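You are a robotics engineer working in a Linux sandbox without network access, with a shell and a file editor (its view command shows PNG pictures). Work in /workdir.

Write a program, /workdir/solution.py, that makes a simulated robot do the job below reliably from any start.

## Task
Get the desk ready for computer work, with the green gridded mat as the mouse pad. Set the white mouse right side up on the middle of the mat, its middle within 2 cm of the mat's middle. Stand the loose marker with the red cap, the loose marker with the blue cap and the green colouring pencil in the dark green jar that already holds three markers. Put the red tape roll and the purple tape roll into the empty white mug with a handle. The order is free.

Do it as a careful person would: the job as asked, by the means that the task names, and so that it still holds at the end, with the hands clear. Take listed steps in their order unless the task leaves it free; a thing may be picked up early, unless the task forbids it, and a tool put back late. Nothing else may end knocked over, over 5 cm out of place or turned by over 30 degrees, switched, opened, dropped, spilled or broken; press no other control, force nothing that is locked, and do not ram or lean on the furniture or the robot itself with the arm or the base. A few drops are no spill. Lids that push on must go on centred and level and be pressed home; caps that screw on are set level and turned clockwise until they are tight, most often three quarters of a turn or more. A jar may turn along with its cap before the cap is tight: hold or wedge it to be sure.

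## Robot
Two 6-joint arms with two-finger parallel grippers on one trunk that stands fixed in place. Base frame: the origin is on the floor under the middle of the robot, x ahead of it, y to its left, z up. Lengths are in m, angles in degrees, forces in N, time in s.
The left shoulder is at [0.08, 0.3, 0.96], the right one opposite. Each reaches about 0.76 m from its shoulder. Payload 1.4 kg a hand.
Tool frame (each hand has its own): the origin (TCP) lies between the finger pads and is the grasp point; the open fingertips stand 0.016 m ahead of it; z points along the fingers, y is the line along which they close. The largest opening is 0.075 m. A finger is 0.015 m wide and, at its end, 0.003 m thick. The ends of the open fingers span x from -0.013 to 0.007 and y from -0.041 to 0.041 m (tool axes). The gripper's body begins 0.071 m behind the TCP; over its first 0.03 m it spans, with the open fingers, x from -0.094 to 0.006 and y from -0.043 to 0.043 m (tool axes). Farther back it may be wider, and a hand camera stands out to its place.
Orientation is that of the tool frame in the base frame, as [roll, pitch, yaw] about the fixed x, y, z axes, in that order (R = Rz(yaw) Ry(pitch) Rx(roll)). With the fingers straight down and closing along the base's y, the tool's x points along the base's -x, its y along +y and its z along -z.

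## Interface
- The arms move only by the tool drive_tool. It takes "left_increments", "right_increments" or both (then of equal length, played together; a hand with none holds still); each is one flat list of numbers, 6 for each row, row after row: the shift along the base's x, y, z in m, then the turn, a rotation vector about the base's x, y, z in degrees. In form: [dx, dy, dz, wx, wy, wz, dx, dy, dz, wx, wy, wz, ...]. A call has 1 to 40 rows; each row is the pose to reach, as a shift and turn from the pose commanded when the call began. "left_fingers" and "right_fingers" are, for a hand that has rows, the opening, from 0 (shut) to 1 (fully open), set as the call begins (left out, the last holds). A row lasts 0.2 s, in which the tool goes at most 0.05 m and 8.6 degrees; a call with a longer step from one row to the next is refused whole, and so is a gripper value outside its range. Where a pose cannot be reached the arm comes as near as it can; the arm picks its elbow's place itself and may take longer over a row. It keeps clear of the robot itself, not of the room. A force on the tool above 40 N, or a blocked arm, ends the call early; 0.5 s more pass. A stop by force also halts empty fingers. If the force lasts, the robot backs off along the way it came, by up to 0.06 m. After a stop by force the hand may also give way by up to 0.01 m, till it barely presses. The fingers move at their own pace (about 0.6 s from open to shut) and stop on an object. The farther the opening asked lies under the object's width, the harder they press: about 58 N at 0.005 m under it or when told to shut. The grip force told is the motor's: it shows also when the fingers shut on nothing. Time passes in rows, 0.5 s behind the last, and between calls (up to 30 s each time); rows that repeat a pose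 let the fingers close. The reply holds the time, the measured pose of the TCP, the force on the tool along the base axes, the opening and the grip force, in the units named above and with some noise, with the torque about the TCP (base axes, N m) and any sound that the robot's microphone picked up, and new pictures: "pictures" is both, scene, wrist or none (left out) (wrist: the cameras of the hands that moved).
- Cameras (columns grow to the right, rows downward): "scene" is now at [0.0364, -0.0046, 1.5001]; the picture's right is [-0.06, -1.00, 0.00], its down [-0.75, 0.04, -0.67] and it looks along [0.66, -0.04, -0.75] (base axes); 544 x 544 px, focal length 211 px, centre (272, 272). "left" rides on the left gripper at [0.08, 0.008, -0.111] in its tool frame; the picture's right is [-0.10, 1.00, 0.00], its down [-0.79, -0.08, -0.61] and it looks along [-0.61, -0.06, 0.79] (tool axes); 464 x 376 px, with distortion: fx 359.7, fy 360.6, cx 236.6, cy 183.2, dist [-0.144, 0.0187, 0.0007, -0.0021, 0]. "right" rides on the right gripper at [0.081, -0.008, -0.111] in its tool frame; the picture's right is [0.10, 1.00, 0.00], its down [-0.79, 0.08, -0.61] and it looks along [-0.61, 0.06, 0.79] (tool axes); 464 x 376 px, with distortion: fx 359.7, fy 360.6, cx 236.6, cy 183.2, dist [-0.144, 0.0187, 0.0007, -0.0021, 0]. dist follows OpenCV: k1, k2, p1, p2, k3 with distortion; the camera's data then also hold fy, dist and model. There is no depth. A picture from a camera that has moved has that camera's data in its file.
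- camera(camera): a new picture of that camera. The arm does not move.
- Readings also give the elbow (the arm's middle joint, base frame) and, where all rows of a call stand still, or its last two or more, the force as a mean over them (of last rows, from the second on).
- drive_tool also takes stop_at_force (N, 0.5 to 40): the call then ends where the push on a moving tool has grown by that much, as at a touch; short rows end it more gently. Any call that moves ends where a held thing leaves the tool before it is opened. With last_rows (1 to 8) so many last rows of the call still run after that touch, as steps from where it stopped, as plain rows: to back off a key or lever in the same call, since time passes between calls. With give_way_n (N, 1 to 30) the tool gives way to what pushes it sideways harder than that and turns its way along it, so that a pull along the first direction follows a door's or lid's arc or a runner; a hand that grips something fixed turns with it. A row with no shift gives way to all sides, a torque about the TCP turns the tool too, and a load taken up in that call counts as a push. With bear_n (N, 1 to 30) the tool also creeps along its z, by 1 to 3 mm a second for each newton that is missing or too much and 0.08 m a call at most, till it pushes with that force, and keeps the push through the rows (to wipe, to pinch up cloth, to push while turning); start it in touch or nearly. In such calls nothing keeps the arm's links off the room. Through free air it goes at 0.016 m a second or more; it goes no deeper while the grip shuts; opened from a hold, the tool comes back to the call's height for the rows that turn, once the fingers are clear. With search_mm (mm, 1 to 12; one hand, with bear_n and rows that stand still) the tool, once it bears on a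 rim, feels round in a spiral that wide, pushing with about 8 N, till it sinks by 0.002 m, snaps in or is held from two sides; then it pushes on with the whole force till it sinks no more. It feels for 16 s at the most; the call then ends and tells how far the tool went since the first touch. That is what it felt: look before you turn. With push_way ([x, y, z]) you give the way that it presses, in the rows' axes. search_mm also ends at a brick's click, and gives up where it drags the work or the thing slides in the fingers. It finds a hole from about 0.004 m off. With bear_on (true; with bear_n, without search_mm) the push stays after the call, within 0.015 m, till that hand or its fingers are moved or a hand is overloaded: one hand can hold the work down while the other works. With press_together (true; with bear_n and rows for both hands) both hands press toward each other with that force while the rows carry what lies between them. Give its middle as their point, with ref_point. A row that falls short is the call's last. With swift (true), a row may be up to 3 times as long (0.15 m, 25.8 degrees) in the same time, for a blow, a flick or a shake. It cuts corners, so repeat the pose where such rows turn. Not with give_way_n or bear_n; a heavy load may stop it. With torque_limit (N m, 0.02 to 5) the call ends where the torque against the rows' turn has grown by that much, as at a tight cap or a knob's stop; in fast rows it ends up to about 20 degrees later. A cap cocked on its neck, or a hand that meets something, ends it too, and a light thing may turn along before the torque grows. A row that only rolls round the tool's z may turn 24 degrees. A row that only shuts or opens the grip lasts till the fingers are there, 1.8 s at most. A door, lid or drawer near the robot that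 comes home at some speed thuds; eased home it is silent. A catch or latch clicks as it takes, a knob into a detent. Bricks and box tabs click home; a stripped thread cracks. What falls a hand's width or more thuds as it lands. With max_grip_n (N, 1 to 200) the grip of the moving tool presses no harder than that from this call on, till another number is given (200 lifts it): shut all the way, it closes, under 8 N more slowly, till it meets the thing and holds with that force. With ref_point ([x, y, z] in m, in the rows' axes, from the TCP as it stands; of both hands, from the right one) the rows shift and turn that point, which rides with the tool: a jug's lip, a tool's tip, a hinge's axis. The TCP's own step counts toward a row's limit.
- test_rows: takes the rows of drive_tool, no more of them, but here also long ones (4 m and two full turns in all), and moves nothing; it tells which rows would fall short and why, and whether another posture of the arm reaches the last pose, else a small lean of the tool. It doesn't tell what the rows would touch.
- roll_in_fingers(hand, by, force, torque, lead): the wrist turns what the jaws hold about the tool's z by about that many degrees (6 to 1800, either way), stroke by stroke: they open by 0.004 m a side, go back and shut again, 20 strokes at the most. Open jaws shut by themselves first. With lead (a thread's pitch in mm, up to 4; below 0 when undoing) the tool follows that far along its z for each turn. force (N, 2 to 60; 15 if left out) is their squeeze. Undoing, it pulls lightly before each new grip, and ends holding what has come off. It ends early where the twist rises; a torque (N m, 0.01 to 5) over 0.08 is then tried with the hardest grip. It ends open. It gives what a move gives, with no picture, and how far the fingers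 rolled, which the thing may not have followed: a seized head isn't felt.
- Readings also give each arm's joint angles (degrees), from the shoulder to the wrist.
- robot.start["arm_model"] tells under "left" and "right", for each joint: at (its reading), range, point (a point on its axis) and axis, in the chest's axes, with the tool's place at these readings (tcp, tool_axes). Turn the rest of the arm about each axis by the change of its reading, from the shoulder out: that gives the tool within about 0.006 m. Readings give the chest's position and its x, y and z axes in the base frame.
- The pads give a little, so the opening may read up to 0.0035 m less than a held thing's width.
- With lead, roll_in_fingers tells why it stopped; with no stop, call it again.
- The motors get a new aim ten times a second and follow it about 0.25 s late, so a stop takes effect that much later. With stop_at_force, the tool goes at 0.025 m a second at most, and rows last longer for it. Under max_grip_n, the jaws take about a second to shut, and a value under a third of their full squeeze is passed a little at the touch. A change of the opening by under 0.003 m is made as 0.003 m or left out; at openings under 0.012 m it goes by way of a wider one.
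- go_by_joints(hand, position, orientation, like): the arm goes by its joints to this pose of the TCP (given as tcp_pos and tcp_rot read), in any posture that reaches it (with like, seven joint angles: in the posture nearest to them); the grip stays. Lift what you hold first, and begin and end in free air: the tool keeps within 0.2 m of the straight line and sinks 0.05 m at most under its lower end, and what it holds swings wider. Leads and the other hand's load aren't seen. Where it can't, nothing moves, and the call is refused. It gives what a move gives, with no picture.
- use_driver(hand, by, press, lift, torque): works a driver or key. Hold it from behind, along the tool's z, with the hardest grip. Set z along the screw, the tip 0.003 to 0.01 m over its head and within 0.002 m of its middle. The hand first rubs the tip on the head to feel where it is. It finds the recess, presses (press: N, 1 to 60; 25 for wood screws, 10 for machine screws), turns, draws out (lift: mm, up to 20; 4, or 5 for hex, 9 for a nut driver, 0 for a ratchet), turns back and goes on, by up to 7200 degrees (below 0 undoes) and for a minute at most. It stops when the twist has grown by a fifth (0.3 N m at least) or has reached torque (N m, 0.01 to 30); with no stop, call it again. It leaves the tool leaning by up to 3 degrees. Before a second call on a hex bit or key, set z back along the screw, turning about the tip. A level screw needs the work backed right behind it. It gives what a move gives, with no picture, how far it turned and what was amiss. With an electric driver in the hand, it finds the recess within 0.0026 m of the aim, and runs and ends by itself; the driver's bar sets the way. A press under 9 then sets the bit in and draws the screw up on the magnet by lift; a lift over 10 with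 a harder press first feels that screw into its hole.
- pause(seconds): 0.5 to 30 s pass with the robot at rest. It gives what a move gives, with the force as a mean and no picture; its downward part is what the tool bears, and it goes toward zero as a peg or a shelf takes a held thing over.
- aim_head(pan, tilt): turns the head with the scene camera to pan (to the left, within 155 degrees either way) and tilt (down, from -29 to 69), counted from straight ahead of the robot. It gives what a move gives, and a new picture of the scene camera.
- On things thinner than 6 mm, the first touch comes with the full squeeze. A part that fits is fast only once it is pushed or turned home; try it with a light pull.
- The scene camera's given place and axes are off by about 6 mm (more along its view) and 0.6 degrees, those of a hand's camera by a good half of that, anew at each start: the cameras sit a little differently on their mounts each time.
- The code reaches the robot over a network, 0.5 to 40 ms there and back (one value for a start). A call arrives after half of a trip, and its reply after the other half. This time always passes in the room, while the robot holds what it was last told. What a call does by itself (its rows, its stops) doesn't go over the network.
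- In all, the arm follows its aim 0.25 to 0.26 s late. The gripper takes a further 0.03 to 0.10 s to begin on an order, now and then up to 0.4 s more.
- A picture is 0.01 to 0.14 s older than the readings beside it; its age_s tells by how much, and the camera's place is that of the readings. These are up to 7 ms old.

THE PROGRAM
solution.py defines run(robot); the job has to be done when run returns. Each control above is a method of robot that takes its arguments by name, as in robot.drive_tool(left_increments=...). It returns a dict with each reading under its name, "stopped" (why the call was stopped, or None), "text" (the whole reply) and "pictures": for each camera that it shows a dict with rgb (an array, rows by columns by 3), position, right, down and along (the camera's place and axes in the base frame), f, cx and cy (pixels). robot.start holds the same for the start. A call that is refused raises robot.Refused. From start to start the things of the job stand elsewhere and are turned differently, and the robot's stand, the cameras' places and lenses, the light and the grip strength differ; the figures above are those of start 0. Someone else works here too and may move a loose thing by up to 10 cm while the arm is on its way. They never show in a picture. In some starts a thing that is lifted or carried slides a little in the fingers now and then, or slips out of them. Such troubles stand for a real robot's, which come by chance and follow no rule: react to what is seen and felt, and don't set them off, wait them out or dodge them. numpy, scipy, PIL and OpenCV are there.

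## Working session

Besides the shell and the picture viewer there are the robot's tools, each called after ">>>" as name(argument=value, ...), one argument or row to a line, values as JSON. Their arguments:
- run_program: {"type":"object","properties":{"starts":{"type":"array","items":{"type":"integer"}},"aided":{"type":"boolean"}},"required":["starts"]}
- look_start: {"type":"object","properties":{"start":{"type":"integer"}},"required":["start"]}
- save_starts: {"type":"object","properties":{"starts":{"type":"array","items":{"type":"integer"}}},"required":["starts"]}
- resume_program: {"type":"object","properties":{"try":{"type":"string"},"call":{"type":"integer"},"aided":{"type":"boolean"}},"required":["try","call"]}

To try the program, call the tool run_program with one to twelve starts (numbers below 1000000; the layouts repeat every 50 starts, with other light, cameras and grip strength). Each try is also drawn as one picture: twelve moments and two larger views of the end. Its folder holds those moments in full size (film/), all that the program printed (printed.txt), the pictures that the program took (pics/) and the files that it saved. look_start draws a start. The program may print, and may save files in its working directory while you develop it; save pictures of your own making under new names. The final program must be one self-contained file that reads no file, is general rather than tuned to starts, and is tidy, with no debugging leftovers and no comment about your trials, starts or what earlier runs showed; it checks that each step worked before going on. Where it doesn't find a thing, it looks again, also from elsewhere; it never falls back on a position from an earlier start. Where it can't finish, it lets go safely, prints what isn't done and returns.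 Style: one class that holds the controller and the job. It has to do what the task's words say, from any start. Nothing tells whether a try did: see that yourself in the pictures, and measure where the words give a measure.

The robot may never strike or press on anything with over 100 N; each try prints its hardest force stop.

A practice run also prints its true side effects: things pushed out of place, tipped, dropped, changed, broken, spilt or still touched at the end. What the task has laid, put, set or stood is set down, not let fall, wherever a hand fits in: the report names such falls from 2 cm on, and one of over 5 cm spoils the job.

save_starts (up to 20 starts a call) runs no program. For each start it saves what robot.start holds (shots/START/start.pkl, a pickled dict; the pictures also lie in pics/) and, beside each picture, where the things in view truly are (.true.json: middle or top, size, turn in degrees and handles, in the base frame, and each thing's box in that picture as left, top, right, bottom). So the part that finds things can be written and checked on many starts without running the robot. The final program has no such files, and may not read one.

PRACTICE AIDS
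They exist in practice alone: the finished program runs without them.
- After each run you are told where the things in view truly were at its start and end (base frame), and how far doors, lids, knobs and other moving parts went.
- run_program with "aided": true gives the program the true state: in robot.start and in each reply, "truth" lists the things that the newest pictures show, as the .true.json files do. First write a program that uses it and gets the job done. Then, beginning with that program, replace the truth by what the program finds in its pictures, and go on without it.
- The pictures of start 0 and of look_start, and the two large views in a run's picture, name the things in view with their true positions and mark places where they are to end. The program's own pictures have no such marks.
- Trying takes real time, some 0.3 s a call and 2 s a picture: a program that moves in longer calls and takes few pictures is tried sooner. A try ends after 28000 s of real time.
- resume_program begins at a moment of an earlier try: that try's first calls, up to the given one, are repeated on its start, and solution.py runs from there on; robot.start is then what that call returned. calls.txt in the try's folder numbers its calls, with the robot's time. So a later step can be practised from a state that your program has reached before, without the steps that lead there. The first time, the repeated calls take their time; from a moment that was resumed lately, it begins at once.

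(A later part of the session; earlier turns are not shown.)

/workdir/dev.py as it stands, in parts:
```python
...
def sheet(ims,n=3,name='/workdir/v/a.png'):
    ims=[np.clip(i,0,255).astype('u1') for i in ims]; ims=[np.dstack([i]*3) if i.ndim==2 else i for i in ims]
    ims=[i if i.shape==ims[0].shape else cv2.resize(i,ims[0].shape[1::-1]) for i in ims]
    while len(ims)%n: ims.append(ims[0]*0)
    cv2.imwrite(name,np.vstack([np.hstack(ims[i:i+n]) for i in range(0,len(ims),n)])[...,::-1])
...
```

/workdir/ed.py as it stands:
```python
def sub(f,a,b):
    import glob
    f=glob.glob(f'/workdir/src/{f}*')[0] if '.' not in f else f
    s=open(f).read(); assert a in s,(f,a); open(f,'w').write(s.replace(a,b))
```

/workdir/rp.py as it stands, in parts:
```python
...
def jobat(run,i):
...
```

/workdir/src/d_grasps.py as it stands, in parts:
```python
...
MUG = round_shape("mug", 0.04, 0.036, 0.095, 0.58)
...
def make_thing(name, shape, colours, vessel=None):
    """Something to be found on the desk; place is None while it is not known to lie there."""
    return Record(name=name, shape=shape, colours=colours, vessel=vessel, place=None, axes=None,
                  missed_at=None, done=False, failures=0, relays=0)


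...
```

```bash
cd /workdir && cat src/p_*.py; cat harness.py; cat summ.sh; cat rp.py; cat dev.py; cat empty.py
```

```text
    # ---- planning

    def deliveries(self, arm, thing, hold):
        """The strokes that bring a held thing to where it belongs."""
        if thing.vessel is self.mug:
            floor = VESSEL_FLOOR + ROLL.height * sum(other.done for other in self.loose if other.vessel is self.mug)
            return mug_strokes(arm, hold, self.mug, floor, self.solids(thing, self.mug))
        if thing.vessel is self.jar:
            return jar_strokes(arm, hold, self.jar, self.solids(thing, self.jar) + solids_of(self.jar)[:1])
        ahead = self.desk.axes[:, 0] * np.copysign(1, self.desk.axes[:, 0] @ thing.axes[:, 0])
        swings = np.radians(np.arange(-40, 41, 10))
        return lay_strokes(arm, hold, at_height(self.mat, MAT_TOP), heading(ahead) + swings, (swings / 0.3) ** 2,
                           self.solids(thing))

    def direct_grasp(self, arm, thing):
        """The best grasp after which the same hand can deliver the thing, or None."""
        options, tried = [], set()
        for grasp in grasps_of(arm, thing, self.solids(thing)):
            hold = hold_of(thing.shape, grasp)
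            style = tuple(np.round(np.r_[hold.place[:2] / 0.01, hold.axes[0, 2] / 0.05]))
            if style not in tried:
                tried.add(style)
                stroke = cheapest(self.deliveries(arm, thing, hold))
                options += [changed(grasp, cost=grasp.cost + stroke.cost, relay=None)] if stroke else []
            if len(options) > 7 or len(tried) > 23:
                break
        return min(options, key=lambda grasp: grasp.cost, default=None)

    def relay_stroke(self, arm, thing, hold, taker):
        """The best way to lay a held thing on the mat within easy reach of an arm, or None."""
        x, y, yaws = combinations(np.linspace(-0.08, 0.08, 5), np.linspace(-0.06, 0.06, 5), np.arange(24) * np.pi / 12).T
        spots = at_height(self.mat, MAT_TOP) + at_height(np.c_[x, y], 0.0) @ about("z", self.mat[2]).T
        far = np.maximum(*(length((spots - each.base)[:, :2]) for each in (arm, taker)))
        askew = np.sin(yaws - heading(spots - taker.base)) * thing.shape.half[0]
        strokes = lay_strokes(arm, hold, spots, yaws, 0.0, self.solids(thing))
        return cheapest(strokes, 30 * ramp(far, 0.4, 1.4) + (askew / 0.03) ** 2 + 5 * np.hypot(x, y))

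    def relay_grasp(self, arm, thing, taker):
        """The best grasp to lay a thing on the mat, from where the taker delivers it, or None."""
        for grasp in grasps_of(arm, thing, self.solids(thing), near_end=False)[:40:8]:
            hold = hold_of(thing.shape, grasp)
            stroke = self.relay_stroke(arm, thing, hold, taker)
            if stroke:
                laid = changed(thing, place=stroke.places[-1] + stroke.axes @ hold.place, axes=stroke.axes @ hold.axes)
                onward = self.direct_grasp(taker, laid)
                return onward and changed(grasp, cost=grasp.cost + stroke.cost + onward.cost + 3, relay=taker)
        return None

    def plan(self, thing):
        """The best grasp on a thing; its relay is the arm that takes over on the mat, if one has to."""
        options = [grasp for grasp in (self.direct_grasp(arm, thing) for arm in self.arms) if grasp]
        if thing.relays < 2 + thing.failures and not any(grasp.cost < 7 for grasp in options):
            options += filter(None, (self.relay_grasp(arm, thing, taker) for arm in self.arms for taker in self.arms))
        if not options:
            raise RuntimeError(f"there is no way to take hold of the {thing.name}")
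        return min(options, key=lambda grasp: grasp.cost)

    # ---- handling

    def carry(self, arm, hold):
        arm.hold, arm.load = hold, load_of(hold.shape, hold.place, hold.axes) if hold else NO_LOAD

    def holds(self, arm):
        """Whether the fingers are as far apart as what they should hold."""
        return arm.hold is not None and arm.hold.shape.pinched[0] < self.width(arm) < arm.hold.shape.pinched[1]

    def check_hold(self, arm, thing):
        if not self.holds(arm):
            raise RuntimeError(f"the {thing.name} is not in the hand")

    def release(self, arm, opening):
        self.grip(arm, opening)
        self.carry(arm, None)

    def reach_for(self, thing):
        """Hold a hand over a thing and see exactly how it lies; returns the grasp."""
        for _ in range(4):
            grasp = self.plan(thing)
            self.park(self.other(grasp.arm))
            self.move(grasp.arm, grasp.hover, opening=grasp.opening)
            before = changed(thing)
            self.measure(self.close_view(grasp.arm), thing)
            if length(thing.place - before.place + (thing.axes - before.axes) @ grasp.place) < 0.007:
                return grasp
        raise RuntimeError(f"the {thing.name} does not lie still")

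    def pick(self, thing, grasp):
        arm, axes = grasp.arm, thing.axes @ grasp.axes
        hover, above, place = approach((thing.place + thing.axes @ grasp.place)[None], axes[None])[0]
        try:
            self.slide(arm, above, axes)
            self.settle(arm, self.slide(arm, place + 0.015 * UP, axes, step=0.01))
            self.slide(arm, place - 0.0015 * min(thing.failures, 2) * UP, axes, step=0.008)
            self.grip(arm, 0.0)
            tool, turned = self.pose(arm)
            hold = hold_of(thing.shape, grasp)
            hold.place[[0, 2]] = ((thing.place - tool) @ turned)[[0, 2]]
            self.carry(arm, hold)
            if self.holds(arm):
                thing.place = None
            else:
                self.release(arm, grasp.opening)
        finally:
            self.slide(arm, above, axes, step=0.01)
            self.slide(arm, hover, axes)
        self.check_hold(arm, thing)

    def lay(self, arm, thing, stroke):
        """Set the held thing down on the mat and let go."""
        if stroke is None:
            raise RuntimeError(f"there is no room for the {thing.name} on the mat")
        hover, above, place = stroke.places
        self.move(arm, stroke.joints[0])
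        self.check_hold(arm, thing)
        try:
            self.settle(arm, self.slide(arm, above, stroke.axes))
            self.lower(arm, place - 0.002 * UP, stroke.axes)
            thing.place, thing.axes = place + stroke.axes @ arm.hold.place, stroke.axes @ arm.hold.axes
            self.release(arm, arm.hold.opening)
        finally:
            self.slide(arm, above, stroke.axes, step=0.012)
            self.slide(arm, hover, stroke.axes)

    def watch(self, arm, stroke):
        """Bring the other hand to where its camera sees the jar and the held pen from the side."""
        watcher = self.other(arm)
        foot, way = pen_ends(arm.hold)
        pen = stroke.places[0] + (foot - np.outer([0.0, 0.06, 0.11], way)) @ stroke.axes.T
        side = stroke.axes[:, 1] * np.sign(stroke.axes[:, 1] @ (pen[0] - watcher.base))
        q = viewpoint(watcher, np.r_[pen, can(self.jar, 0.05, JAR.height)[::6]], side - 0.5 * UP,
                      self.solids() + [self.outline(arm)], [outline_of(arm, stroke.joints, arm.opening, NO_LOAD)], 0.28)
        if q is None:
            raise RuntimeError("the other hand cannot get a view of the jar")
        self.move(watcher, q, opening=FULL_OPENING)

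    def view_of_vessel(self, arm, thing):
        """A close view of the vessel before which the hand stands, without that hand's fingers."""
        view = self.close_view(arm if thing.vessel is self.mug else self.other(arm))
        if thing.vessel is self.jar:
            tool, axes = self.pose(arm)
            view = without(view, covered(view, tool + finger_points(arm.opening, FINGER_PROFILE[:, 0]) @ axes.T))
        return view

    def line_up(self, arm, thing, blocked):
        """Bring the held thing before its vessel and measure both; returns a stroke unlike the blocked ones."""
        stroke = None
        for _ in range(4):
            strokes = self.deliveries(arm, thing, arm.hold)
            extra = sum(8 * ramp(apart(strokes.axes, axes), 0.5, 0.0) for axes in blocked)
            last, stroke = stroke, cheapest(strokes, extra + (15 * apart(strokes.axes, stroke.axes) if stroke else 0))
            if stroke is None:
                raise RuntimeError(f"the {thing.name} cannot be brought into the {thing.vessel.name}")
            if last and length(stroke.places - last.places).max() < 0.012 and apart(stroke.axes, last.axes) < 0.1:
                self.settle(arm, self.slide(arm, stroke.places[0], stroke.axes, step=0.01))
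                return stroke
            if thing.vessel is self.jar:
                self.watch(arm, stroke)
            self.move(arm, stroke.joints[0])
            self.settle(arm, stroke.joints[0])
            view = self.view_of_vessel(arm, thing)
            self.check_hold(arm, thing)
            self.measure(self.measure_hold(view, arm, thing), thing.vessel)
        raise RuntimeError(f"the {thing.name} does not stay before the {thing.vessel.name}")

    def put_in(self, arm, thing):
        """Lower the held thing into its vessel and let go; where it sticks, try from another side."""
        blocked = []
        while arm.hold and len(blocked) < 3:
            stroke = self.line_up(arm, thing, blocked)
            way_out = list(stroke.places[-2::-1])
            try:
                self.slide(arm, stroke.places[-2], stroke.axes, step=0.008)
                if self.lower(arm, stroke.places[-1], stroke.axes) < 0.023 + 0.006 * len(blocked):
                    self.release(arm, thing.shape.released)
                    if thing.vessel is self.jar:
                        way_out = [stroke.places[-1] + 0.04 * unit(at_height(-stroke.axes[:, 2], 0.5))]
            finally:
                for place in way_out:
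                    self.slide(arm, place, stroke.axes, step=0.012)
            blocked.append(stroke.axes)
        if arm.hold:
            raise RuntimeError(f"the {thing.name} does not go into the {thing.vessel.name}")

    def is_in(self, thing, view):
        return colour_within(view, thing) > 0.5e-4

    def put_away(self, thing):
        """Bring one thing to its place, or to the mat for another grasp."""
        if thing.vessel and thing.vessel.place is None:
            self.inspect(thing.vessel)
        if thing.place is None:
            thing.done = bool(thing.vessel) and self.is_in(thing, self.inspect(thing.vessel))
            if thing.done:
                return
            self.seek(thing)
        grasp = self.reach_for(thing)
        arm = grasp.arm
        self.pick(thing, grasp)
        if grasp.relay:
            thing.relays += 1
            self.lay(arm, thing, self.relay_stroke(arm, thing, arm.hold, grasp.relay))
        elif thing.vessel:
            self.put_in(arm, thing)
            if not (self.is_in(thing, self.view_of_vessel(arm, thing)) or self.is_in(thing, self.inspect(thing.vessel))):
                raise RuntimeError(f"the {thing.name} is not to be seen in the {thing.vessel.name}")
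            thing.done = True
        else:
            self.lay(arm, thing, cheapest(self.deliveries(arm, thing, arm.hold)))
            self.measure(self.close_view(arm), thing)
            if length((thing.place - self.mat)[:2]) > 0.008:
                raise RuntimeError("the mouse is off the middle of the mat")
            thing.done = True

    def recover(self, thing):
        """Lay down what a hand still holds."""
        for arm in self.arms:
            if self.holds(arm):
                self.park(self.other(arm))
                self.lay(arm, thing, self.relay_stroke(arm, thing, arm.hold, arm))
            elif arm.hold:
                self.release(arm, arm.hold.opening)

    # ---- the whole job

    def attempt(self, step, *arguments):
        """Run a step and tell whether it worked."""
        try:
            step(*arguments)
            return True
        except (RuntimeError, self.robot.Refused) as error:
            print(f"Trouble: {error}.")
            return False

    def pending(self):
        return [thing for thing in self.loose if not thing.done and thing.failures < 6]

    def check_result(self):
        """Take up again whatever is not in its place after all."""
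        self.survey(self.loose)
        for thing in self.loose:
            if thing.done and thing.place is not None:
                thing.done = thing is self.mouse and length((thing.place - self.mat)[:2]) < 0.014
                thing.failures += not thing.done

    def tidy(self):
        self.calibrate()
        for vessel in (self.jar, self.mug):
            self.attempt(self.inspect, vessel)
        while self.pending():
            thing = min(self.pending(), key=lambda thing: thing.failures // 3)
            self.survey(self.pending())
            if not self.attempt(self.put_away, thing):
                thing.failures += 1
                if not any(self.attempt(self.recover, thing) for _ in range(3)):
                    raise RuntimeError(f"the {thing.name} could not be laid down")
            if not self.pending():
                self.check_result()

    def work(self):
        self.attempt(self.tidy)
        self.attempt(self.park_both)
        left = [thing.name for thing in self.loose if not thing.done]
        print("Not done: " + ", ".join(left) + "." if left else "The desk is ready.")


def run(robot):
    DeskJob(robot).work()


import pickle as _pk, traceback as _tb, time as _tm, copy as _cp
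_LOG=[]; _F=open('dbg.txt','w'); _VIEWS={}; _STATES={}
np.set_printoptions(precision=3,suppress=True,linewidth=200)
def dbg(*a): print(f'[{len(_LOG)-1+_OFF[0]}]',*a,file=_F,flush=True)
_OFF=[0]
class _Rec:
    def __init__(s,r): s._r=r; s.start=r.start; s.Refused=r.Refused; _LOG.append(('start',{},r.start))
    def __getattr__(s,n):
        def f(**k):
            o=getattr(s._r,n)(**k); _LOG.append((n,k,o))
            ex=[l for l in o['text'].split('\n') if not l.startswith(('left_','right_','time_s','chest','head','taken')) and 'joints allow' not in l]
            if ex or o.get('stopped'): dbg('  reply:',o.get('stopped'),ex)
            return o
        return f
def _save():
    for n,k,r in _LOG:
        for p in (r.get('pictures') or {}).values():
            if 'rgb' in p: p['png']=cv2.imencode('.png',p.pop('rgb'))[1]
    _pk.dump(_LOG,open('log.pkl','wb')); _pk.dump((_VIEWS,_STATES),open('extra.pkl','wb'))
_NAMES={'pen':('paint marker','colouring pencil'),'roll':('washi tape roll',),'mouse':('wireless mouse',),'jar':('marker jar',),'mug':('blank mug',)}
def _terr(t):
    T=[u for u in _LOG[-1][2].get('truth',[]) if u['name'] in _NAMES.get(t.shape.kind,())]
    if not T: return ''
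    P=[np.array(u['centre'])-(level(np.radians(u['yaw']))*.0185 if t.shape is MUG else 0) for u in T]
    return 'err '+str((min([t.place-p for p in P],key=length)*1000).round().astype(int))
def mm(v): return (np.asarray(v)*1000).round().astype(int)
def _wrap(owner,name,after=None,before=None):
    f=owner[name] if isinstance(owner,dict) else getattr(owner,name)
    def g(*a,**k):
        if before: before(*a,**k)
        t0=_tm.time(); r=f(*a,**k)
        if after: after(r,_tm.time()-t0,*a,**k)
        return r
    owner.__setitem__(name,g) if isinstance(owner,dict) else setattr(owner,name,g)
def _state(j):
    d={k:v for k,v in vars(j).items() if k not in('robot','reply')}
    keep=[a.lens.rgb for a in j.arms]
    for a in j.arms: a.lens.rgb=None
    b=_pk.dumps(d)
    for a,r in zip(j.arms,keep): a.lens.rgb=r
    return b
def _unstate(j,b):
    d=_pk.loads(b); ref=j.standing+j.loose; vars(j).update(d)
    for t,r in zip(j.standing+j.loose,ref): t.shape=r.shape
    for a in j.arms:
        a.lens.rgb=np.zeros((376,464,3),'f4')
        if a.hold: a.hold.shape=[t.shape for t in ref if t.shape.kind==a.hold.shape.kind and t.shape.radius==a.hold.shape.radius][0]
G=globals()
_wrap(G,'search_desk',lambda r,dt,v,t,d: (t.place is None or length(t.place-r.place)>.008 or r.score<t.shape.sure+.05) and (r.score>.6*t.shape.sure or not t.done) and dbg(f'   desk {t.name[-12:]} {r.score:.2f}',mm(r.place[:2]),round(np.degrees(heading(r.axes[:,0]))),_terr(r)))
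_wrap(G,'search_near',lambda r,dt,v,t,m,s: s>1 and dbg(f'   near {t.name[-12:]} {r.score:.2f} shift',mm(r.place-t.place),f'{np.degrees(apart(r.axes,t.axes)):.1f}deg',_terr(r)) or (s<=1 and r.score<.5 and dbg(f'   still {t.name} {r.score:.2f}')))
_wrap(G,'colour_within',lambda r,dt,v,t: dbg(f'   within {t.name} {r*1e4:.2f}'))
_wrap(G,'find_desk',lambda r,dt,*a: dbg('desk',[np.r_[mm(b.place[:2]@b.axes[:2,:2]-b.half),mm(b.place[:2]@b.axes[:2,:2]+b.half)].tolist() for b in [r[0]]+r[1][2:]],np.degrees(heading(r[0].axes[:,0])).round(1)))
_wrap(G,'fit_arm',lambda r,dt,a,S,sh=None: sh is not None and dbg('fit',a.hand,len(S),np.degrees(r[:6]).round(1),'hand',(r[18:]*1000).round(1),'resid',(1000*length(arm_misfit(a,S,r)[:,:3])).round(1)))
_wrap(G,'find_path',lambda r,dt,*a,**k: (r is None or dt>3) and dbg('   path',None if r is None else len(r),f'{dt:.1f}s'))
def _keepview(r,dt,j,*a): _VIEWS[len(_LOG)-1]=(r.place,r.axes,_state(j))
_wrap(DeskJob,'hand_view',_keepview); _wrap(DeskJob,'head_view',_keepview)
_wrap(DeskJob,'calibrate_head',lambda r,dt,j: dbg('mat',mm(j.mat[:2]),np.degrees(j.mat[2]).round(1),j.head_error))
_wrap(DeskJob,'follow_mat',lambda r,dt,j,v: r and dbg('MAT MOVED',j.mat))
def _sv(j,things): _STATES[len(_LOG)-1+_OFF[0]]=_state(j); dbg('survey t=',j.reply['time_s'])
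_wrap(DeskJob,'survey',before=_sv)
_wrap(DeskJob,'plan',lambda g,dt,j,t: dbg(f' plan {t.name} {g.arm.hand} cost {g.cost:.1f} relay {g.relay and g.relay.hand} {dt:.0f}s z',(t.axes@g.axes)[:,2].round(2)))
_wrap(DeskJob,'grip',lambda r,dt,j,a,o: dbg(f'  grip {o:.3f} -> {j.width(a)}',mm(j.pose(a)[0]),j.reply[a.hand+'_wrist_force']))
_wrap(DeskJob,'lower',lambda r,dt,j,a,p,R: dbg('  lower left',mm(j.pose(a)[0]-p),j.reply[a.hand+'_wrist_force']))
_wrap(DeskJob,'line_up',lambda r,dt,j,a,t,b: dbg(f'  lined up cost {r.cost:.1f}',mm(r.places[-1]),r.axes[:,2].round(2),'hold',mm(a.hold.place),'err',mm(j.pose(a)[0]-r.places[0])))
_print=print
def _attempt(s,step,*a):
    try: step(*a); return True
    except (RuntimeError,s.robot.Refused) as e: _print(f'Trouble: {e}.'); dbg('TROUBLE',e,[f.name for f in _tb.extract_tb(e.__traceback__) if f.name not in('g','_attempt')]); return False
DeskJob.attempt=_attempt
def main(robot):
    j=DeskJob(robot)
    if 'STATE' in G:
        import base64; _OFF[0]=STATE_AT; _unstate(j,base64.b64decode(STATE)); j.calibrate=lambda:None
        _i=j.inspect; n=[0]
        def once(v):
            n[0]+=1
            if n[0]>2: return _i(v)
        j.inspect=once
    j.work(); dbg('end t=',j.reply['time_s'])
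def run(robot):
    try: main(_Rec(robot))
    except Exception: print(_tb.format_exc()[-1500:]); dbg(_tb.format_exc())
    finally: _save()
#!/bin/bash
# short digest of runs
for r in "$@"; do echo "== $r $(tail -1 runs/$r/printed.txt) $(tail -1 runs/$r/dbg.txt)"; grep -h "TROUBLE\|MAT MOVED\|path\|Traceback\|Error" runs/$r/dbg.txt | cut -c1-190; grep -h " plan " runs/$r/dbg.txt | awk '{for(i=1;i<=NF;i++) if($i=="cost") printf "%s:%s%s%s ", substr($(i-3),1,3), substr($(i-1),1,1), ($(i+3)=="None"?"":">" substr($(i+3),1,1)), $(i+1)} END{print ""}'; grep -A1 "lined up" runs/$r/dbg.txt | grep "lower left" | sed 's/.*lower left \[\([^]]*\)\].*/\1/' | awk '{printf "%s ",$3} END{print "left"}'; grep -h "within" runs/$r/dbg.txt | awk '{printf "%s ",$NF} END{print "within"}'; done
from dev import *
_C={}
def load(run):
    if run not in _C: _C.clear(); _C[run]=(log(run),)+pickle.load(open(f'/workdir/runs/{run}/extra.pkl','rb'))
    return _C[run]
def jobat(run,i):
    L,V,S=load(run); j=DeskJob(Record(start=L[0][2] if 'arm_model' in L[0][2] and len(L[0][2].get('pictures') or {})==3 else shot(0))); cur={}
    for n,k,o in L[:i+1]: cur={**cur,**o}
    j.reply=cur; pl,ax,b=V[i]; d=pickle.loads(b); ref=j.standing+j.loose; vars(j).update(d)
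    for t,r in zip(j.standing+j.loose,ref): t.shape=r.shape; t.colours=r.colours
    for a in j.arms:
        a.lens.rgb=np.zeros((376,464,3),'f4'); a.error=np.r_[a.error,np.zeros(len(ERROR_SPREAD)-len(a.error))]
        if a.hold: a.hold.shape=min([t.shape for t in ref],key=lambda s:abs(s.radius-a.hold.shape.radius))
    c,p=list(L[i][2]['pictures'].items())[0]; v=changed(make_view(p),place=pl,axes=ax)
    if c=='scene': f=robot_mask(v,j.arms,[j.joints(a) for a in j.arms]); v=painted(v,desk_tone([v],j.mat,f),f) if j.mat is not None else v; a=None
    else: a=j.arms[c=='right']; v=painted(v,a.tone,finger_mask(a,j.width(a))) if a.tone is not None else v
    return j,v,a
def zoom(v,centre,z,things,size=460,img=None):
    c=project(v,centre); M=np.array([[z,0,size/2-z*c[0]],[0,z,size/2-z*c[1]]]); im=cv2.warpAffine(np.float32(v.rgb if img is None else img),M,(size,size),flags=cv2.INTER_CUBIC).clip(0,255).astype('u1')
    for t,col in zip(things,[(255,255,0),(0,255,255),(255,0,255),(255,128,0)]):
        pts=edges_of(t.shape,((v.place-t.place)@t.axes)[None])[0][0]@t.axes.T+t.place
        for p in project(v,pts)*z+M[:,2]: cv2.circle(im,tuple(np.round(p*4).clip(-9999,9999).astype(int).tolist()),5,col,-1,cv2.LINE_AA,2)
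    return im
def heldof(j,a,t):
    p,R=j.pose(a); return changed(t,place=p+R@a.hold.place,axes=R@a.hold.axes)
import glob,pickle,json,sys,time
exec(''.join(open(f).read() for f in sorted(glob.glob('/workdir/src/*.py'))))
np.set_printoptions(precision=2,suppress=True,linewidth=200)
def truth(s):
    seen={}
    for c in ('scene','left','right'):
        for t in json.load(open(f'/workdir/shots/{s}/pics/000_{c}.true.json'))['things']: seen[(t['name'],tuple(t['centre']))]=t
    return list(seen.values())
def shot(s): return pickle.load(open(f'/workdir/shots/{s}/start.pkl','rb'))
def log(run): return pickle.load(open(f'/workdir/runs/{run}/log.pkl','rb'))
def sheet(ims,n=3,name='/workdir/v/a.png'):
    ims=[np.clip(i,0,255).astype('u1') for i in ims]; ims=[np.dstack([i]*3) if i.ndim==2 else i for i in ims]
    ims=[i if i.shape==ims[0].shape else cv2.resize(i,ims[0].shape[1::-1]) for i in ims]
    while len(ims)%n: ims.append(ims[0]*0)
    cv2.imwrite(name,np.vstack([np.hstack(ims[i:i+n]) for i in range(0,len(ims),n)])[...,::-1])
def log(run):
    L=pickle.load(open(glob.glob(f'/workdir/runs/{run}/log.pkl')[0],'rb'))
    for n,k,r in L:
        for p in (r.get('pictures') or {}).values():
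            if 'png' in p: p['rgb']=cv2.imdecode(p.pop('png'),1)
    return L
```

```bash
cd /workdir && cut -c1-200 runs/010_start9/dbg.txt | head -150; wc -l runs/010_start9/dbg.txt; cat runs/010_start9/printed.txt
```

```text
[11] mat [276 330] 134.8 [ 0.    -0.003  0.003  0.     0.     0.011]
[11] survey t= 21.0
[12] desk [[289, -271, 665, 215], [443, 215, 568, 615], [483, 315, 665, 615]] 44.9
[12]    desk white mug 0.78 [469 255] 0 err [2 0 0]
[12]    desk rk green jar 0.89 [323 514] 0 err [3 1 0]
[12]    desk candle 0.59 [469 397] 0 
[12]    desk ed tape roll 1.19 [297 224] 0 err [ 0 -2 -2]
[12]    desk le tape roll 0.02 [319 510] 0 err [  55 -127    0]
[12]    desk  the red cap 1.23 [262 169] 128 err [-2 -1  0]
[12]    desk the blue cap 1.22 [394 144] 135 err [ 0 -1  0]
[12]    desk green pencil 1.33 [420 170] 129 err [-4  3  0]
[12]    desk white mouse 0.68 [577 285] 121 err [ 403 -243    0]
[30] fit left 8 [ 0.2 -0.5  0.8 -5.1  0.1 -0.5] hand [-0.5  0.3 -3.4] resid [38.9  0.8 18.2  0.9  1.6  1.5  2.   0.9]
[48] fit right 8 [-0.2 -0.6  0.9 -3.6 -0.3  1.1] hand [ 0.2 -0.4 -1.3] resid [1.4 0.5 0.5 0.8 0.7 2.1 0.4 0.8]
[50]    near rk green jar 0.42 shift [2 0 0] 0.0deg err [6 1 0]
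[52]    near white mug 0.44 shift [-2 -5  0] 0.0deg err [ 0 -5  0]
[52] survey t= 127.2
[54]    desk le tape roll 0.02 [502 276] 0 err [205  50  -2]
[54]    desk white mouse 0.70 [574 285] 124 err [ 400 -243    0]
[54]  plan red tape roll left cost 6.8 relay None 4s z [ 0.26 -0.22 -0.94]
[56]    near ed tape roll 0.75 shift [ 0 -2  0] 0.0deg err [ 0 -4  0]
[61]   grip 0.000 -> 0.0109 [305 237 773] [-0.2, -0.1, 4.2]
[66]    near ed tape roll 1.04 shift [-1  1  5] 1.9deg err [ 0 -3  4]
[66]    near white mug 0.28 shift [ 0 -1  0] 0.0deg err [ 0 -6  0]
[66] TROUBLE the white mug is not where it was seen ['put_away', 'put_in', 'line_up', 'measure']
[72]   lower left [-2  0  8] [-3.0, -1.1, 16.5]
[73]   grip 0.028 -> 0.0275 [279 341 773] [-3.1, -1.7, 17.8]
[75] survey t= 180.1
[77]    desk white mug 0.78 [469 255] 0 err [2 0 0]
[77]    desk le tape roll 0.02 [327 528] 0 err [  63 -109    0]
[77]    desk white mouse 0.78 [518 271] 105 err [ 344 -257    0]
[78]    desk white mug 0.79 [506 267] 0 err [39 12  0]
[80]    near white mug 0.52 shift [-39 -17   0] 0.0deg err [ 0 -5  0]
[80]  plan red tape roll left cost 6.8 relay None 1s z [ 0.22 -0.26 -0.94]
[82]    near ed tape roll 0.64 shift [ 1 -3  0] 0.0deg err [ 1 -4  0]
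[88]   grip 0.000 -> 0.0109 [288 343 773] [-0.9, -0.2, 6.9]
[94]    near ed tape roll 1.03 shift [-1  2  5] 2.2deg err [ 1 -2  4]
[94]    near white mug 0.28 shift [-1  0  0] 0.0deg err [ 0 -5  0]
[94] TROUBLE the white mug is not where it was seen ['put_away', 'put_in', 'line_up', 'measure']
[103]   lower left [2 1 7] [-0.3, -0.1, 13.6]
[104]   grip 0.028 -> 0.0275 [286 340 773] [-3.7, -1.2, 16.8]
[106] survey t= 240.1
[108]    desk white mug 0.79 [467 255] 0 err [0 0 0]
[108]    desk le tape roll 0.02 [125 345] 0 err [-153   13   -2]
[108]    desk white mouse 0.80 [449 275] 80 err [ 275 -253    0]
[109]    desk white mug 0.80 [506 267] 0 err [39 12  0]
[111]    near white mug 0.53 shift [-39 -17   0] 0.0deg err [ 0 -5  0]
[111]  plan red tape roll left cost 6.8 relay None 1s z [ 0.06 -0.34 -0.94]
[113]    near ed tape roll 0.66 shift [ 0 -3  0] 0.0deg err [ 0 -4  0]
[118]   grip 0.000 -> 0.0115 [294 335 773] [-2.9, -0.6, 9.6]
[125]    near ed tape roll 1.04 shift [-1  1  5] 1.8deg err [ 1 -2  3]
[125]    near white mug 0.27 shift [-1  0  0] 0.0deg err [-1 -5  0]
[125] TROUBLE the white mug is not where it was seen ['put_away', 'put_in', 'line_up', 'measure']
[134]   lower left [2 0 7] [-1.3, -0.2, 13.0]
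[135]   grip 0.028 -> 0.0282 [300 337 773] [-0.2, 0.0, 11.5]
[137] survey t= 301.9
[139]    desk white mug 0.78 [468 255] 0 err [1 0 0]
[139]    desk le tape roll 0.02 [334 495] 0 err [  70 -142    0]
[139]    desk white mouse 0.78 [449 274] 80 err [ 275 -254    0]
[140]    desk white mug 0.80 [506 267] 0 err [39 12  0]
[142]    near white mug 0.53 shift [-39 -17   0] 0.0deg err [ 0 -5  0]
[144]    near white mug 0.41 shift [ 0 -1  0] 0.0deg err [ 0 -5  0]
[144]    within purple tape roll 0.00
[145]    desk le tape roll 0.02 [466 392] 0 err [188  62  -2]
[146]    desk le tape roll 0.02 [341 572] 0 err [ 77 -65   0]
[148]    desk le tape roll 0.06 [345 168] 0 err [  67 -162   -2]
[150]    desk le tape roll 0.02 [269 247] 0 err [ -9 -83  -2]
[152]    desk le tape roll 0.02 [159 303] 0 err [-119  -27   -2]
[154]    desk le tape roll 0.02 [441 425] 0 err [163  95  -2]
[156]    desk le tape roll 0.02 [266 533] 0 err [   2 -104    0]
[158]    desk le tape roll 0.02 [123 362] 0 err [-155   32   -2]
[158] TROUBLE the purple tape roll is nowhere to be seen ['put_away', 'seek']
[158] survey t= 360.4
[160]    desk le tape roll 0.02 [503 293] 0 err [225 -37  -2]
[160]    desk white mouse 0.73 [575 285] 122 err [ 401 -243    0]
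[162]    near white mug 0.41 shift [0 1 0] 0.0deg err [ 0 -4  0]
[162]    within purple tape roll 0.00
[163]    desk le tape roll 0.02 [328 492] 0 err [  64 -145    0]
[164]    desk le tape roll 0.02 [345 521] 0 err [  81 -116    0]
[166]    desk le tape roll 0.06 [345 169] 0 err [  67 -161   -2]
[168]    desk le tape roll 0.02 [234 283] 0 err [-44 -47  -2]
[170]    desk le tape roll 0.02 [329 605] 0 err [ 65 -32   0]
[172]    desk le tape roll 0.02 [267 531] 0 err [   3 -106    0]
[174]    desk le tape roll 0.02 [258 507] 0 err [  -6 -130    0]
[176]    desk le tape roll 0.02 [212 290] 0 err [-66 -40  -2]
[176] TROUBLE the purple tape roll is nowhere to be seen ['put_away', 'seek']
[176] survey t= 415.8
[179]    desk le tape roll 0.02 [125 362] 0 err [-153   32   -2]
[179]    desk white mouse 0.74 [572 286] 124 err [ 398 -242    0]
[181]    near white mug 0.40 shift [ 0 -1  0] 0.0deg err [ 0 -6  0]
[181]    within purple tape roll 0.00
[182]    desk le tape roll 0.02 [313 539] 0 err [ 49 -98   0]
[183]    desk le tape roll 0.02 [327 520] 0 err [  63 -117    0]
[185]    desk le tape roll 0.07 [344 169] 0 err [  66 -161   -2]
[187]    desk le tape roll 0.02 [252 264] 0 err [-26 -66  -2]
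[189]    desk le tape roll 0.02 [288 534] 0 err [  24 -103    0]
[191]    desk le tape roll 0.02 [214 491] 0 err [ -50 -146    0]
[193]    desk le tape roll 0.02 [317 442] 0 err [ 39 112  -2]
[195]    desk le tape roll 0.02 [157 425] 0 err [-121   95   -2]
[195] TROUBLE the purple tape roll is nowhere to be seen ['put_away', 'seek']
[195] survey t= 473.7
[198]    desk le tape roll 0.02 [455 399] 0 err [177  69  -2]
[198]    desk white mouse 0.74 [577 286] 128 err [ 403 -242    0]
[198]  plan marker with the red cap left cost 0.8 relay None 0s z [-0.1   0.14 -0.98]
[198]    path 3 3.0s
[201]    near  the red cap 0.52 shift [ 1 -4  0] 3.1deg err [ 0 -4  0]
[206]   grip 0.000 -> 0.0122 [299 120 770] [1.9, -0.8, 3.8]
[208] TROUBLE the other hand cannot get a view of the jar ['put_away', 'put_in', 'line_up', 'watch']
[215]   lower left [0 1 3] [-2.0, -0.2, 5.2]
[216]   grip 0.025 -> 0.0253 [300 386 773] [2.8, 1.3, 4.8]
[218] survey t= 526.0
[221]    desk candle 0.60 [234 285] 0 
[221]    desk ed tape roll 0.34 [206 319] 0 err [-72 -11  -2]
[221]    desk le tape roll 0.02 [533 276] 0 err [255 -54  -2]
[221]    desk white mouse 0.91 [501 413] 145 err [ 327 -115    0]
[221]  plan marker with the red cap left cost 1.1 relay None 0s z [-0.25 -0.08 -0.96]
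[223]    near  the red cap 0.71 shift [2 0 0] 0.4deg err [2 0 0]
[228]   grip 0.000 -> 0.0125 [302 387 774] [-2.1, -0.7, 5.9]
[236]    near  the red cap 0.89 shift [ 0  0 -5] 0.5deg err [ 1 -4 -1]
[236]    near rk green jar 0.74 shift [-4 -6  0] 0.0deg err [ 1 -5  0]
[237]   lined up cost 1.6 [305 478 886] [ 0.47  0.84 -0.27] hold [58  0 32] err [0 0 1]
[247]   lower left [0 1 3] [0.2, -0.1, 4.7]
[248]   grip 0.019 -> 0.0195 [303 479 886] [1.4, 0.8, -0.1]
[250]    within marker with the red cap 1.23
[250] survey t= 591.9
[253]    desk candle 0.59 [469 396] 0 
[253]    desk ed tape roll 1.35 [278 330] 0 err [ 1 -1 -2]
[253]    desk le tape roll 0.02 [461 379] 0 err [184  48  -2]
[253]    desk white mouse 0.74 [246 181] 130 err [  72 -347    0]
[253]  plan marker with the blue cap right cost 9.4 relay left 1s z [ 0.08  0.21 -0.97]
[255]    near the blue cap 0.84 shift [ 6 -8  0] 0.0deg err [ 5 -8  0]
[255] TROUBLE there is no way to take hold of the marker with the blue cap ['put_away', 'reach_for', 'plan']
[255] survey t= 618.5
[257]    desk le tape roll 0.02 [145 432] 0 err [-132  101   -2]
[257]    desk the blue cap 1.25 [393 144] 136 err [-1 -1  0]
[257]    desk white mouse 0.75 [247 179] 130 err [  73 -349    0]
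[257]  plan marker with the blue cap right cost 9.4 relay left 1s z [ 0.08  0.21 -0.97]
[259]    near the blue cap 0.98 shift [-4  1  0] 0.7deg err [-5  1  0]
[264]   grip 0.000 -> 0.0118 [388 145 771] [1.1, 1.8, 3.5]
[275]   lower left [1 0 3] [-7.0, -13.2, 1.6]
[276]   grip 0.025 -> 0.025 [292 231 774] [0.2, 1.3, 0.9]
[278] survey t= 659.9
[280]    desk le tape roll 0.02 [ 80 369] 0 err [-197   39   -2]
[280]    desk white mouse 0.75 [247 179] 130 err [  73 -349    0]
[280]  plan marker with the blue cap left cost 1.1 relay None 0s z [-0.18  0.18 -0.97]
[282]    near the blue cap 0.42 shift [ 1 -3  0] 0.6deg err [ 0 -4  0]
[282] TROUBLE the marker with the blue cap is not where it was seen ['put_away', 'reach_for', 'measure']
[282] survey t= 680.8
[284]    desk le tape roll 0.02 [442 387] 0 err [165  57  -2]
[284]    desk the blue cap 1.41 [294 229] 135 err [ 0  0 -2]
357 runs/010_start9/dbg.txt
Trouble: the white mug is not where it was seen.
Trouble: the white mug is not where it was seen.
Trouble: the white mug is not where it was seen.
Trouble: the purple tape roll is nowhere to be seen.
Trouble: the purple tape roll is nowhere to be seen.
Trouble: the purple tape roll is nowhere to be seen.
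Trouble: the other hand cannot get a view of the jar.
Trouble: there is no way to take hold of the marker with the blue cap.
Trouble: the marker with the blue cap is not where it was seen.
Trouble: the marker with the blue cap is not where it was seen.
Trouble: there is no way to take hold of the green pencil.
Trouble: there is no way to take hold of the green pencil.
Trouble: there is no way to take hold of the green pencil.
Trouble: there is no way to take hold of the white mouse.
Trouble: there is no way to take hold of the white mouse.
Trouble: there is no way to take hold of the white mouse.
Trouble: the purple tape roll is nowhere to be seen.
Trouble: the purple tape roll is nowhere to be seen.
Trouble: the purple tape roll is nowhere to be seen.
Trouble: there is no way to take hold of the green pencil.
Trouble: there is no way to take hold of the green pencil.
Trouble: there is no way to take hold of the green pencil.
Trouble: the white mouse is not where it was seen.
Trouble: the left arm finds no way through.
Trouble: the white mouse is not where it was seen.
Trouble: the white mouse is not where it was seen.
Trouble: the left arm finds no way through.
Trouble: the left arm finds no way through.
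Not done: purple tape roll, green pencil, white mouse.
```

```bash
cd /workdir && cat e8.py; cat v3.py; cat f7.py; cat f8.py; cat t2.py; ls runs runs/010_start9
```

```text
from rp import *
run,i=sys.argv[1],int(sys.argv[2]); L,V,S=load(run); j,v,a=jobat(run,i); nxt=min(k for k in V if k>i); j2,_,_=jobat(run,nxt)
z=4; c=project(v,at_height(j2.mat,DESK)); M=np.array([[z,0,700-z*c[0]],[0,z,330-z*c[1]]]); im=cv2.warpAffine(v.rgb,M,(1400,600),flags=cv2.INTER_CUBIC).clip(0,255).astype('u1')
f=lambda P:np.round(project(v,P)*z+M[:,2]).astype(np.int32)
for b in [j2.desk]+j2.furniture[2:]:
    cv2.polylines(im,[f(at_height(b.place+at_height(np.array([[1,1],[1,-1],[-1,-1],[-1,1]])*b.half,0)@b.axes.T,DESK))],True,(255,0,255),1)
for t in j2.standing+j2.loose:
    if t.place is not None:
        for p in f(edges_of(t.shape,((v.place-t.place)@t.axes)[None])[0][0]@t.axes.T+t.place): cv2.circle(im,tuple(p.tolist()),1,(255,255,0),-1)
sheet([im],1)
from dev import *
run=sys.argv[1]; L=log(run); ims=[]
want=[int(x) for x in sys.argv[2].split(',')] if len(sys.argv)>2 else None
for i,(n,k,o) in enumerate(L):
    for c,p in (o.get('pictures') or {}).items():
        if want is None: print(i,c,end='; ')
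        elif i in want:
            im=np.ascontiguousarray(p['rgb']); cv2.putText(im,f'{i} {c}',(5,18),0,.6,(255,255,0),2); ims.append(im)
if ims: sheet(ims,int(sys.argv[3]) if len(sys.argv)>3 else 3)
from rp import *
import re
C=[]
for run in ('008_start5','008_start12','008_start21','009_start9','009_start4','009_start13','009_start18','009_start72','009_start76','010_start76','010_start54','010_start18'):
    L,V,S=load(run); idx=[k+1+('scene' not in (L[k+1][2].get('pictures') or {})) for k in sorted(S)]
    idx=[i for i in idx if i in V]; idx=idx[:1]+(idx[-1:] if '76' not in run and '_start9' not in run else [])
    near=[int(m[1]) for m in (re.match(r'\[(\d+)\]\s+near white mug',l) for l in open(f'runs/{run}/dbg.txt')) if m][:3 if run!='010_start76' else 1]
    for i in idx+near:
        T=[u for u in L[i][2].get('truth',[]) if u['name']=='blank mug']
        if not T: continue
        j,v,a=jobat(run,i)
        if j.desk is None: j.desk,_=find_desk(v,j.mat,j.bearing)
        v.colours={k:v.colours[k].astype('f4') for k in ('white',)}; v.rgb=v.rgb.astype('u1')
        C.append((run[-7:],a is None,v,j.desk,np.array(T[0]['centre'])-level(np.radians(T[0]['yaw']))*.0185))
pickle.dump(C,open('/tmp/mugs.pkl','wb')); print(len(C))
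from dev import *
C=pickle.load(open('/tmp/mugs.pkl','rb'))
for col,thin in ((None,.004),('brighter',.004),('brighter',.002)):
    sh=changed(MUG,thin=thin); out={True:[],False:[]}
    for r,head,v,desk,p in C:
        t=changed(make_thing('m',sh,('white',col)),place=p,axes=np.eye(3)); n=search_near(v,t,sliding(sh),2)
        d=combinations(np.arange(-.1,.1,.003),np.arange(-.1,.1,.003)); d=d[length(d)>.02]
        ev,seen=match(v,t,p+at_height(d,0),np.tile(np.eye(3),(len(d),1,1)),.0003); sc=overall(ev+UNSEEN*(1-seen)); k=np.argmax(sc)
        out[head].append((n.score,overall(ev[k]/np.maximum(seen[k],.9 if head else .3)),length(n.place-p)*1000))
    for h in (True,False):
        o=np.array(out[h]); print(col,thin,'head' if h else 'hand','true',o[:,0].min().round(2),np.median(o[:,0]).round(2),'false max',o[:,1].max().round(2),'ratio max',(o[:,1]/o[:,0]).max().round(2),'err',o[:,2].mean().round(1),o[:,2].max().round(1))
from dev import *
exec(open('tworld.py').read())
def fake(s):
    st=shot(s); j=DeskJob(Record(start=st)); T=truth(s); th=true_things(T)
    key=[t for t in T if t['name']=='keyboard enter key']
    if not key or len(th)<8: return None
    yaw=np.radians(45) if s==9 else 0
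    j.furniture=true_furniture(key[0]['centre'],yaw); mt=[t for t in T if t['name']=='craft mat'][0]
    j.mat=np.r_[mt['centre'][:2],np.radians(mt['yaw'])]; j.desk=block(j.mat,yaw,(.2,.3),0); j.bearing=heading(j.mat)
    th['mug'].place=th['mug'].place-th['mug'].axes[:,0]*.0185
    R=about('z',yaw); rs=sorted(('r0','r1'),key=lambda n:(th[n].place@R)[1]); ms=sorted(('m0','m1'),key=lambda n:(th[n].place@R)[0])
    for t,n in zip([j.mug,j.jar]+j.loose,['mug','jar']+rs+ms+['pencil','mouse']): t.place,t.axes=th[n].place,th[n].axes
    return j
if __name__=='__main__':
  for s in map(int,sys.argv[1].split(',')):
    j=fake(s)
    if j is None: print(s,'missing'); continue
    o=[]
    for t in j.loose:
        t0=time.time()
        try: g=j.plan(t); o.append(f'{g.arm.hand[0]}{">"+g.relay.hand[0] if g.relay else ""} {g.cost:.1f} ({time.time()-t0:.0f}s)')
        except RuntimeError as e: o.append('XXX')
        t.place=None; t.done=True
    print(s,' | '.join(o),flush=True)
runs:
003_start0
004_start14
004_start2
005_start2
006_start2
007_start2
008_start12
008_start21
008_start5
008_start9
009_start13
009_start18
009_start4
009_start72
009_start76
009_start9
010_start18
010_start54
010_start76
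010_start9

runs/010_start9:
calls.txt
dbg.txt
extra.pkl
film
film.png
log.pkl
pics
printed.txt
solution.py
```

```bash
cd /workdir && cat > ed1.py <<'E'
from ed import sub
sub('m_','make_thing("white mug", MUG, ("white", None))','make_thing("white mug", MUG, ("white", "brighter"))')
sub('d_','0.095, 0.58)','0.095, 0.68)')
sub('d_','0.1, 0.7)','0.1, 0.63)')
E
python3 ed1.py; python3 e8.py 010_start9 12; cp v/a.png v/b.png; python3 v3.py 010_start9 50,52,56,66,201,282
```

```text
(no output)
```

View /workdir/v/b.png

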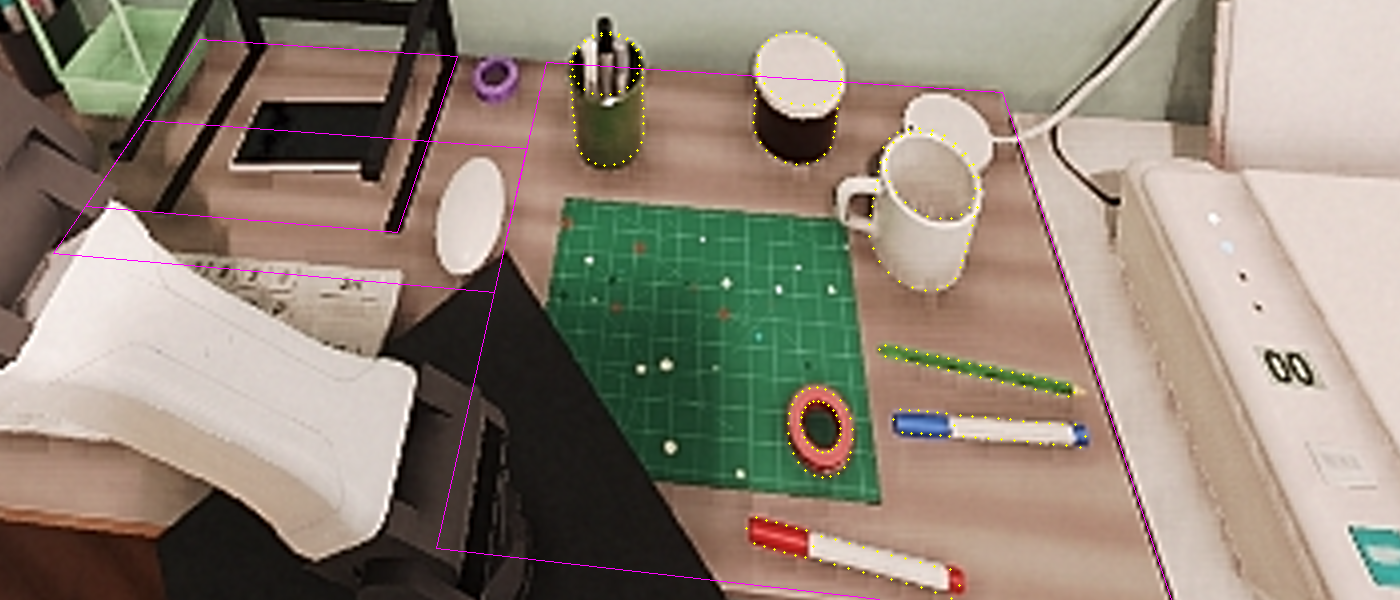

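View /workdir/v/a.png

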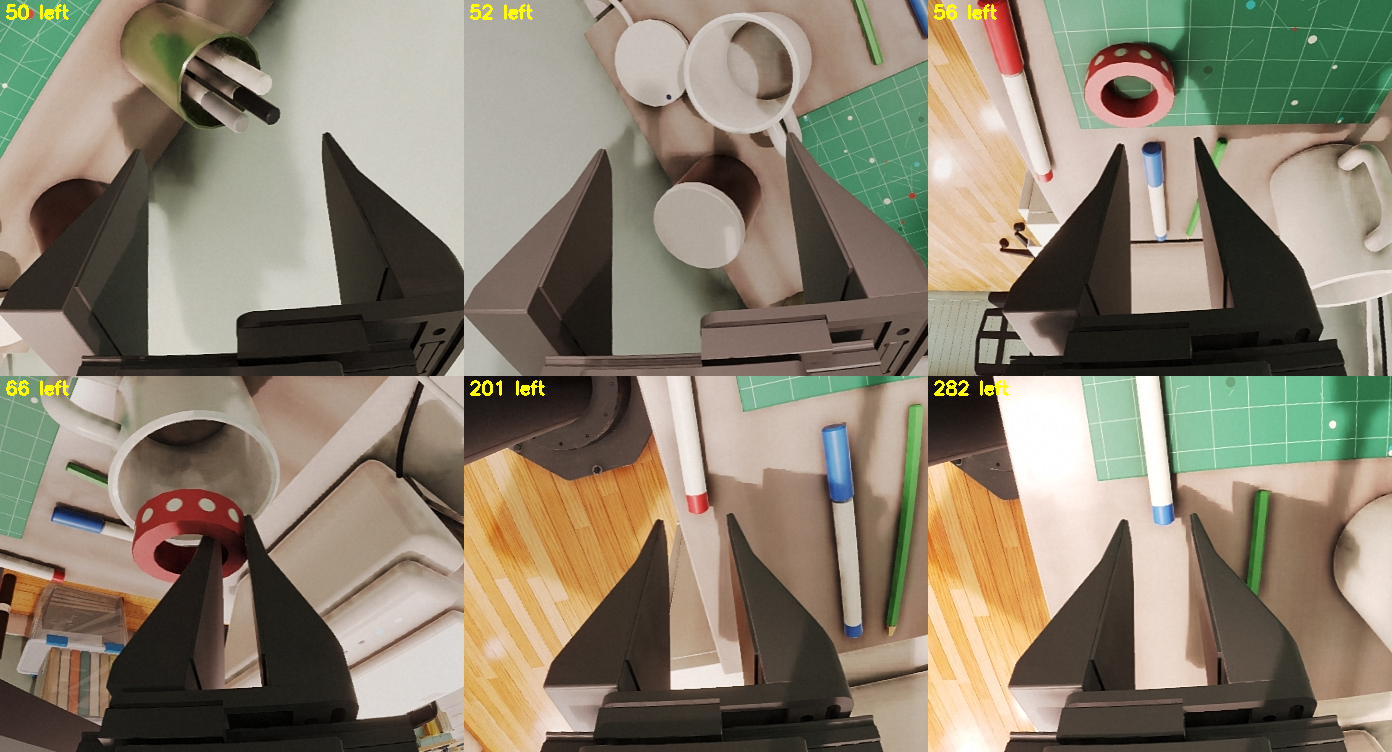

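```bash
cd /workdir && cat > g1.py <<'E'
from rp import *
run='010_start9'; ims=[]
for i in (50,52,66,201,282):
    j,v,a=jobat(run,i); print(i,a.tone,[b.tone for b in j.arms])
    ims+= [v.colours['white']*255]
    r,g,b=np.moveaxis(v.logs[...,:3]-a.tone+[.16,0,-.09],-1,0)
    P={50:[(190,60),(130,100)],52:[(285,50),(290,130),(230,210),(300,200)],66:[(180,20),(190,70),(100,140)],201:[(232,50),(380,180),(300,150)],282:[(228,60),(150,160),(300,150)]}[i]
    for x,y in P: print('  ',(x,y),v.rgb[y,x],np.array([r[y,x]-g[y,x],b[y,x]-g[y,x],(r+g+b)[y,x]/3]).round(2))
sheet(ims,3)
E
python3 g1.py
```

```text
50 [4.97 4.9  4.75] [array([4.97, 4.9 , 4.75], dtype=float32), array([5.25, 5.13, 5.02], dtype=float32)]
   (190, 60) [125. 111.  89.] [ 0.2  -0.12  0.  ]
   (130, 100) [104.  81.  65.] [ 0.33 -0.14 -0.37]
52 [4.97 4.9  4.75] [array([4.97, 4.9 , 4.75], dtype=float32), array([5.25, 5.13, 5.02], dtype=float32)]
   (285, 50) [147. 125. 107.] [ 0.24 -0.09  0.03]
   (290, 130) [197. 191. 185.] [0.13 0.03 0.45]
   (230, 210) [176. 166. 156.] [ 0.15 -0.    0.3 ]
   (300, 200) [149. 120. 106.] [ 0.3  -0.06  0.02]
66 [4.97 4.9  4.75] [array([4.97, 4.9 , 4.75], dtype=float32), array([5.25, 5.13, 5.02], dtype=float32)]
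   (180, 20) [151. 139. 119.] [ 0.17 -0.09  0.1 ]
   (190, 70) [33. 27. 21.] [ 0.25 -0.12 -1.34]
   (100, 140) [45. 35. 32.] [ 0.32 -0.02 -1.11]
201 [4.97 4.9  4.75] [array([4.97, 4.9 , 4.75], dtype=float32), array([5.25, 5.13, 5.02], dtype=float32)]
   (232, 50) [205. 193. 180.] [ 0.15 -0.01  0.41]
   (380, 180) [200. 190. 179.] [0.14 0.   0.42]
   (300, 150) [144. 114.  93.] [ 0.31 -0.13 -0.05]
282 [4.97 4.9  4.75] [array([4.97, 4.9 , 4.75], dtype=float32), array([5.25, 5.13, 5.02], dtype=float32)]
   (228, 60) [255. 253. 247.] [0.1  0.04 0.7 ]
   (150, 160) [245. 227. 217.] [0.17 0.02 0.61]
   (300, 150) [149. 122.  96.] [ 0.28 -0.16 -0.  ]
```

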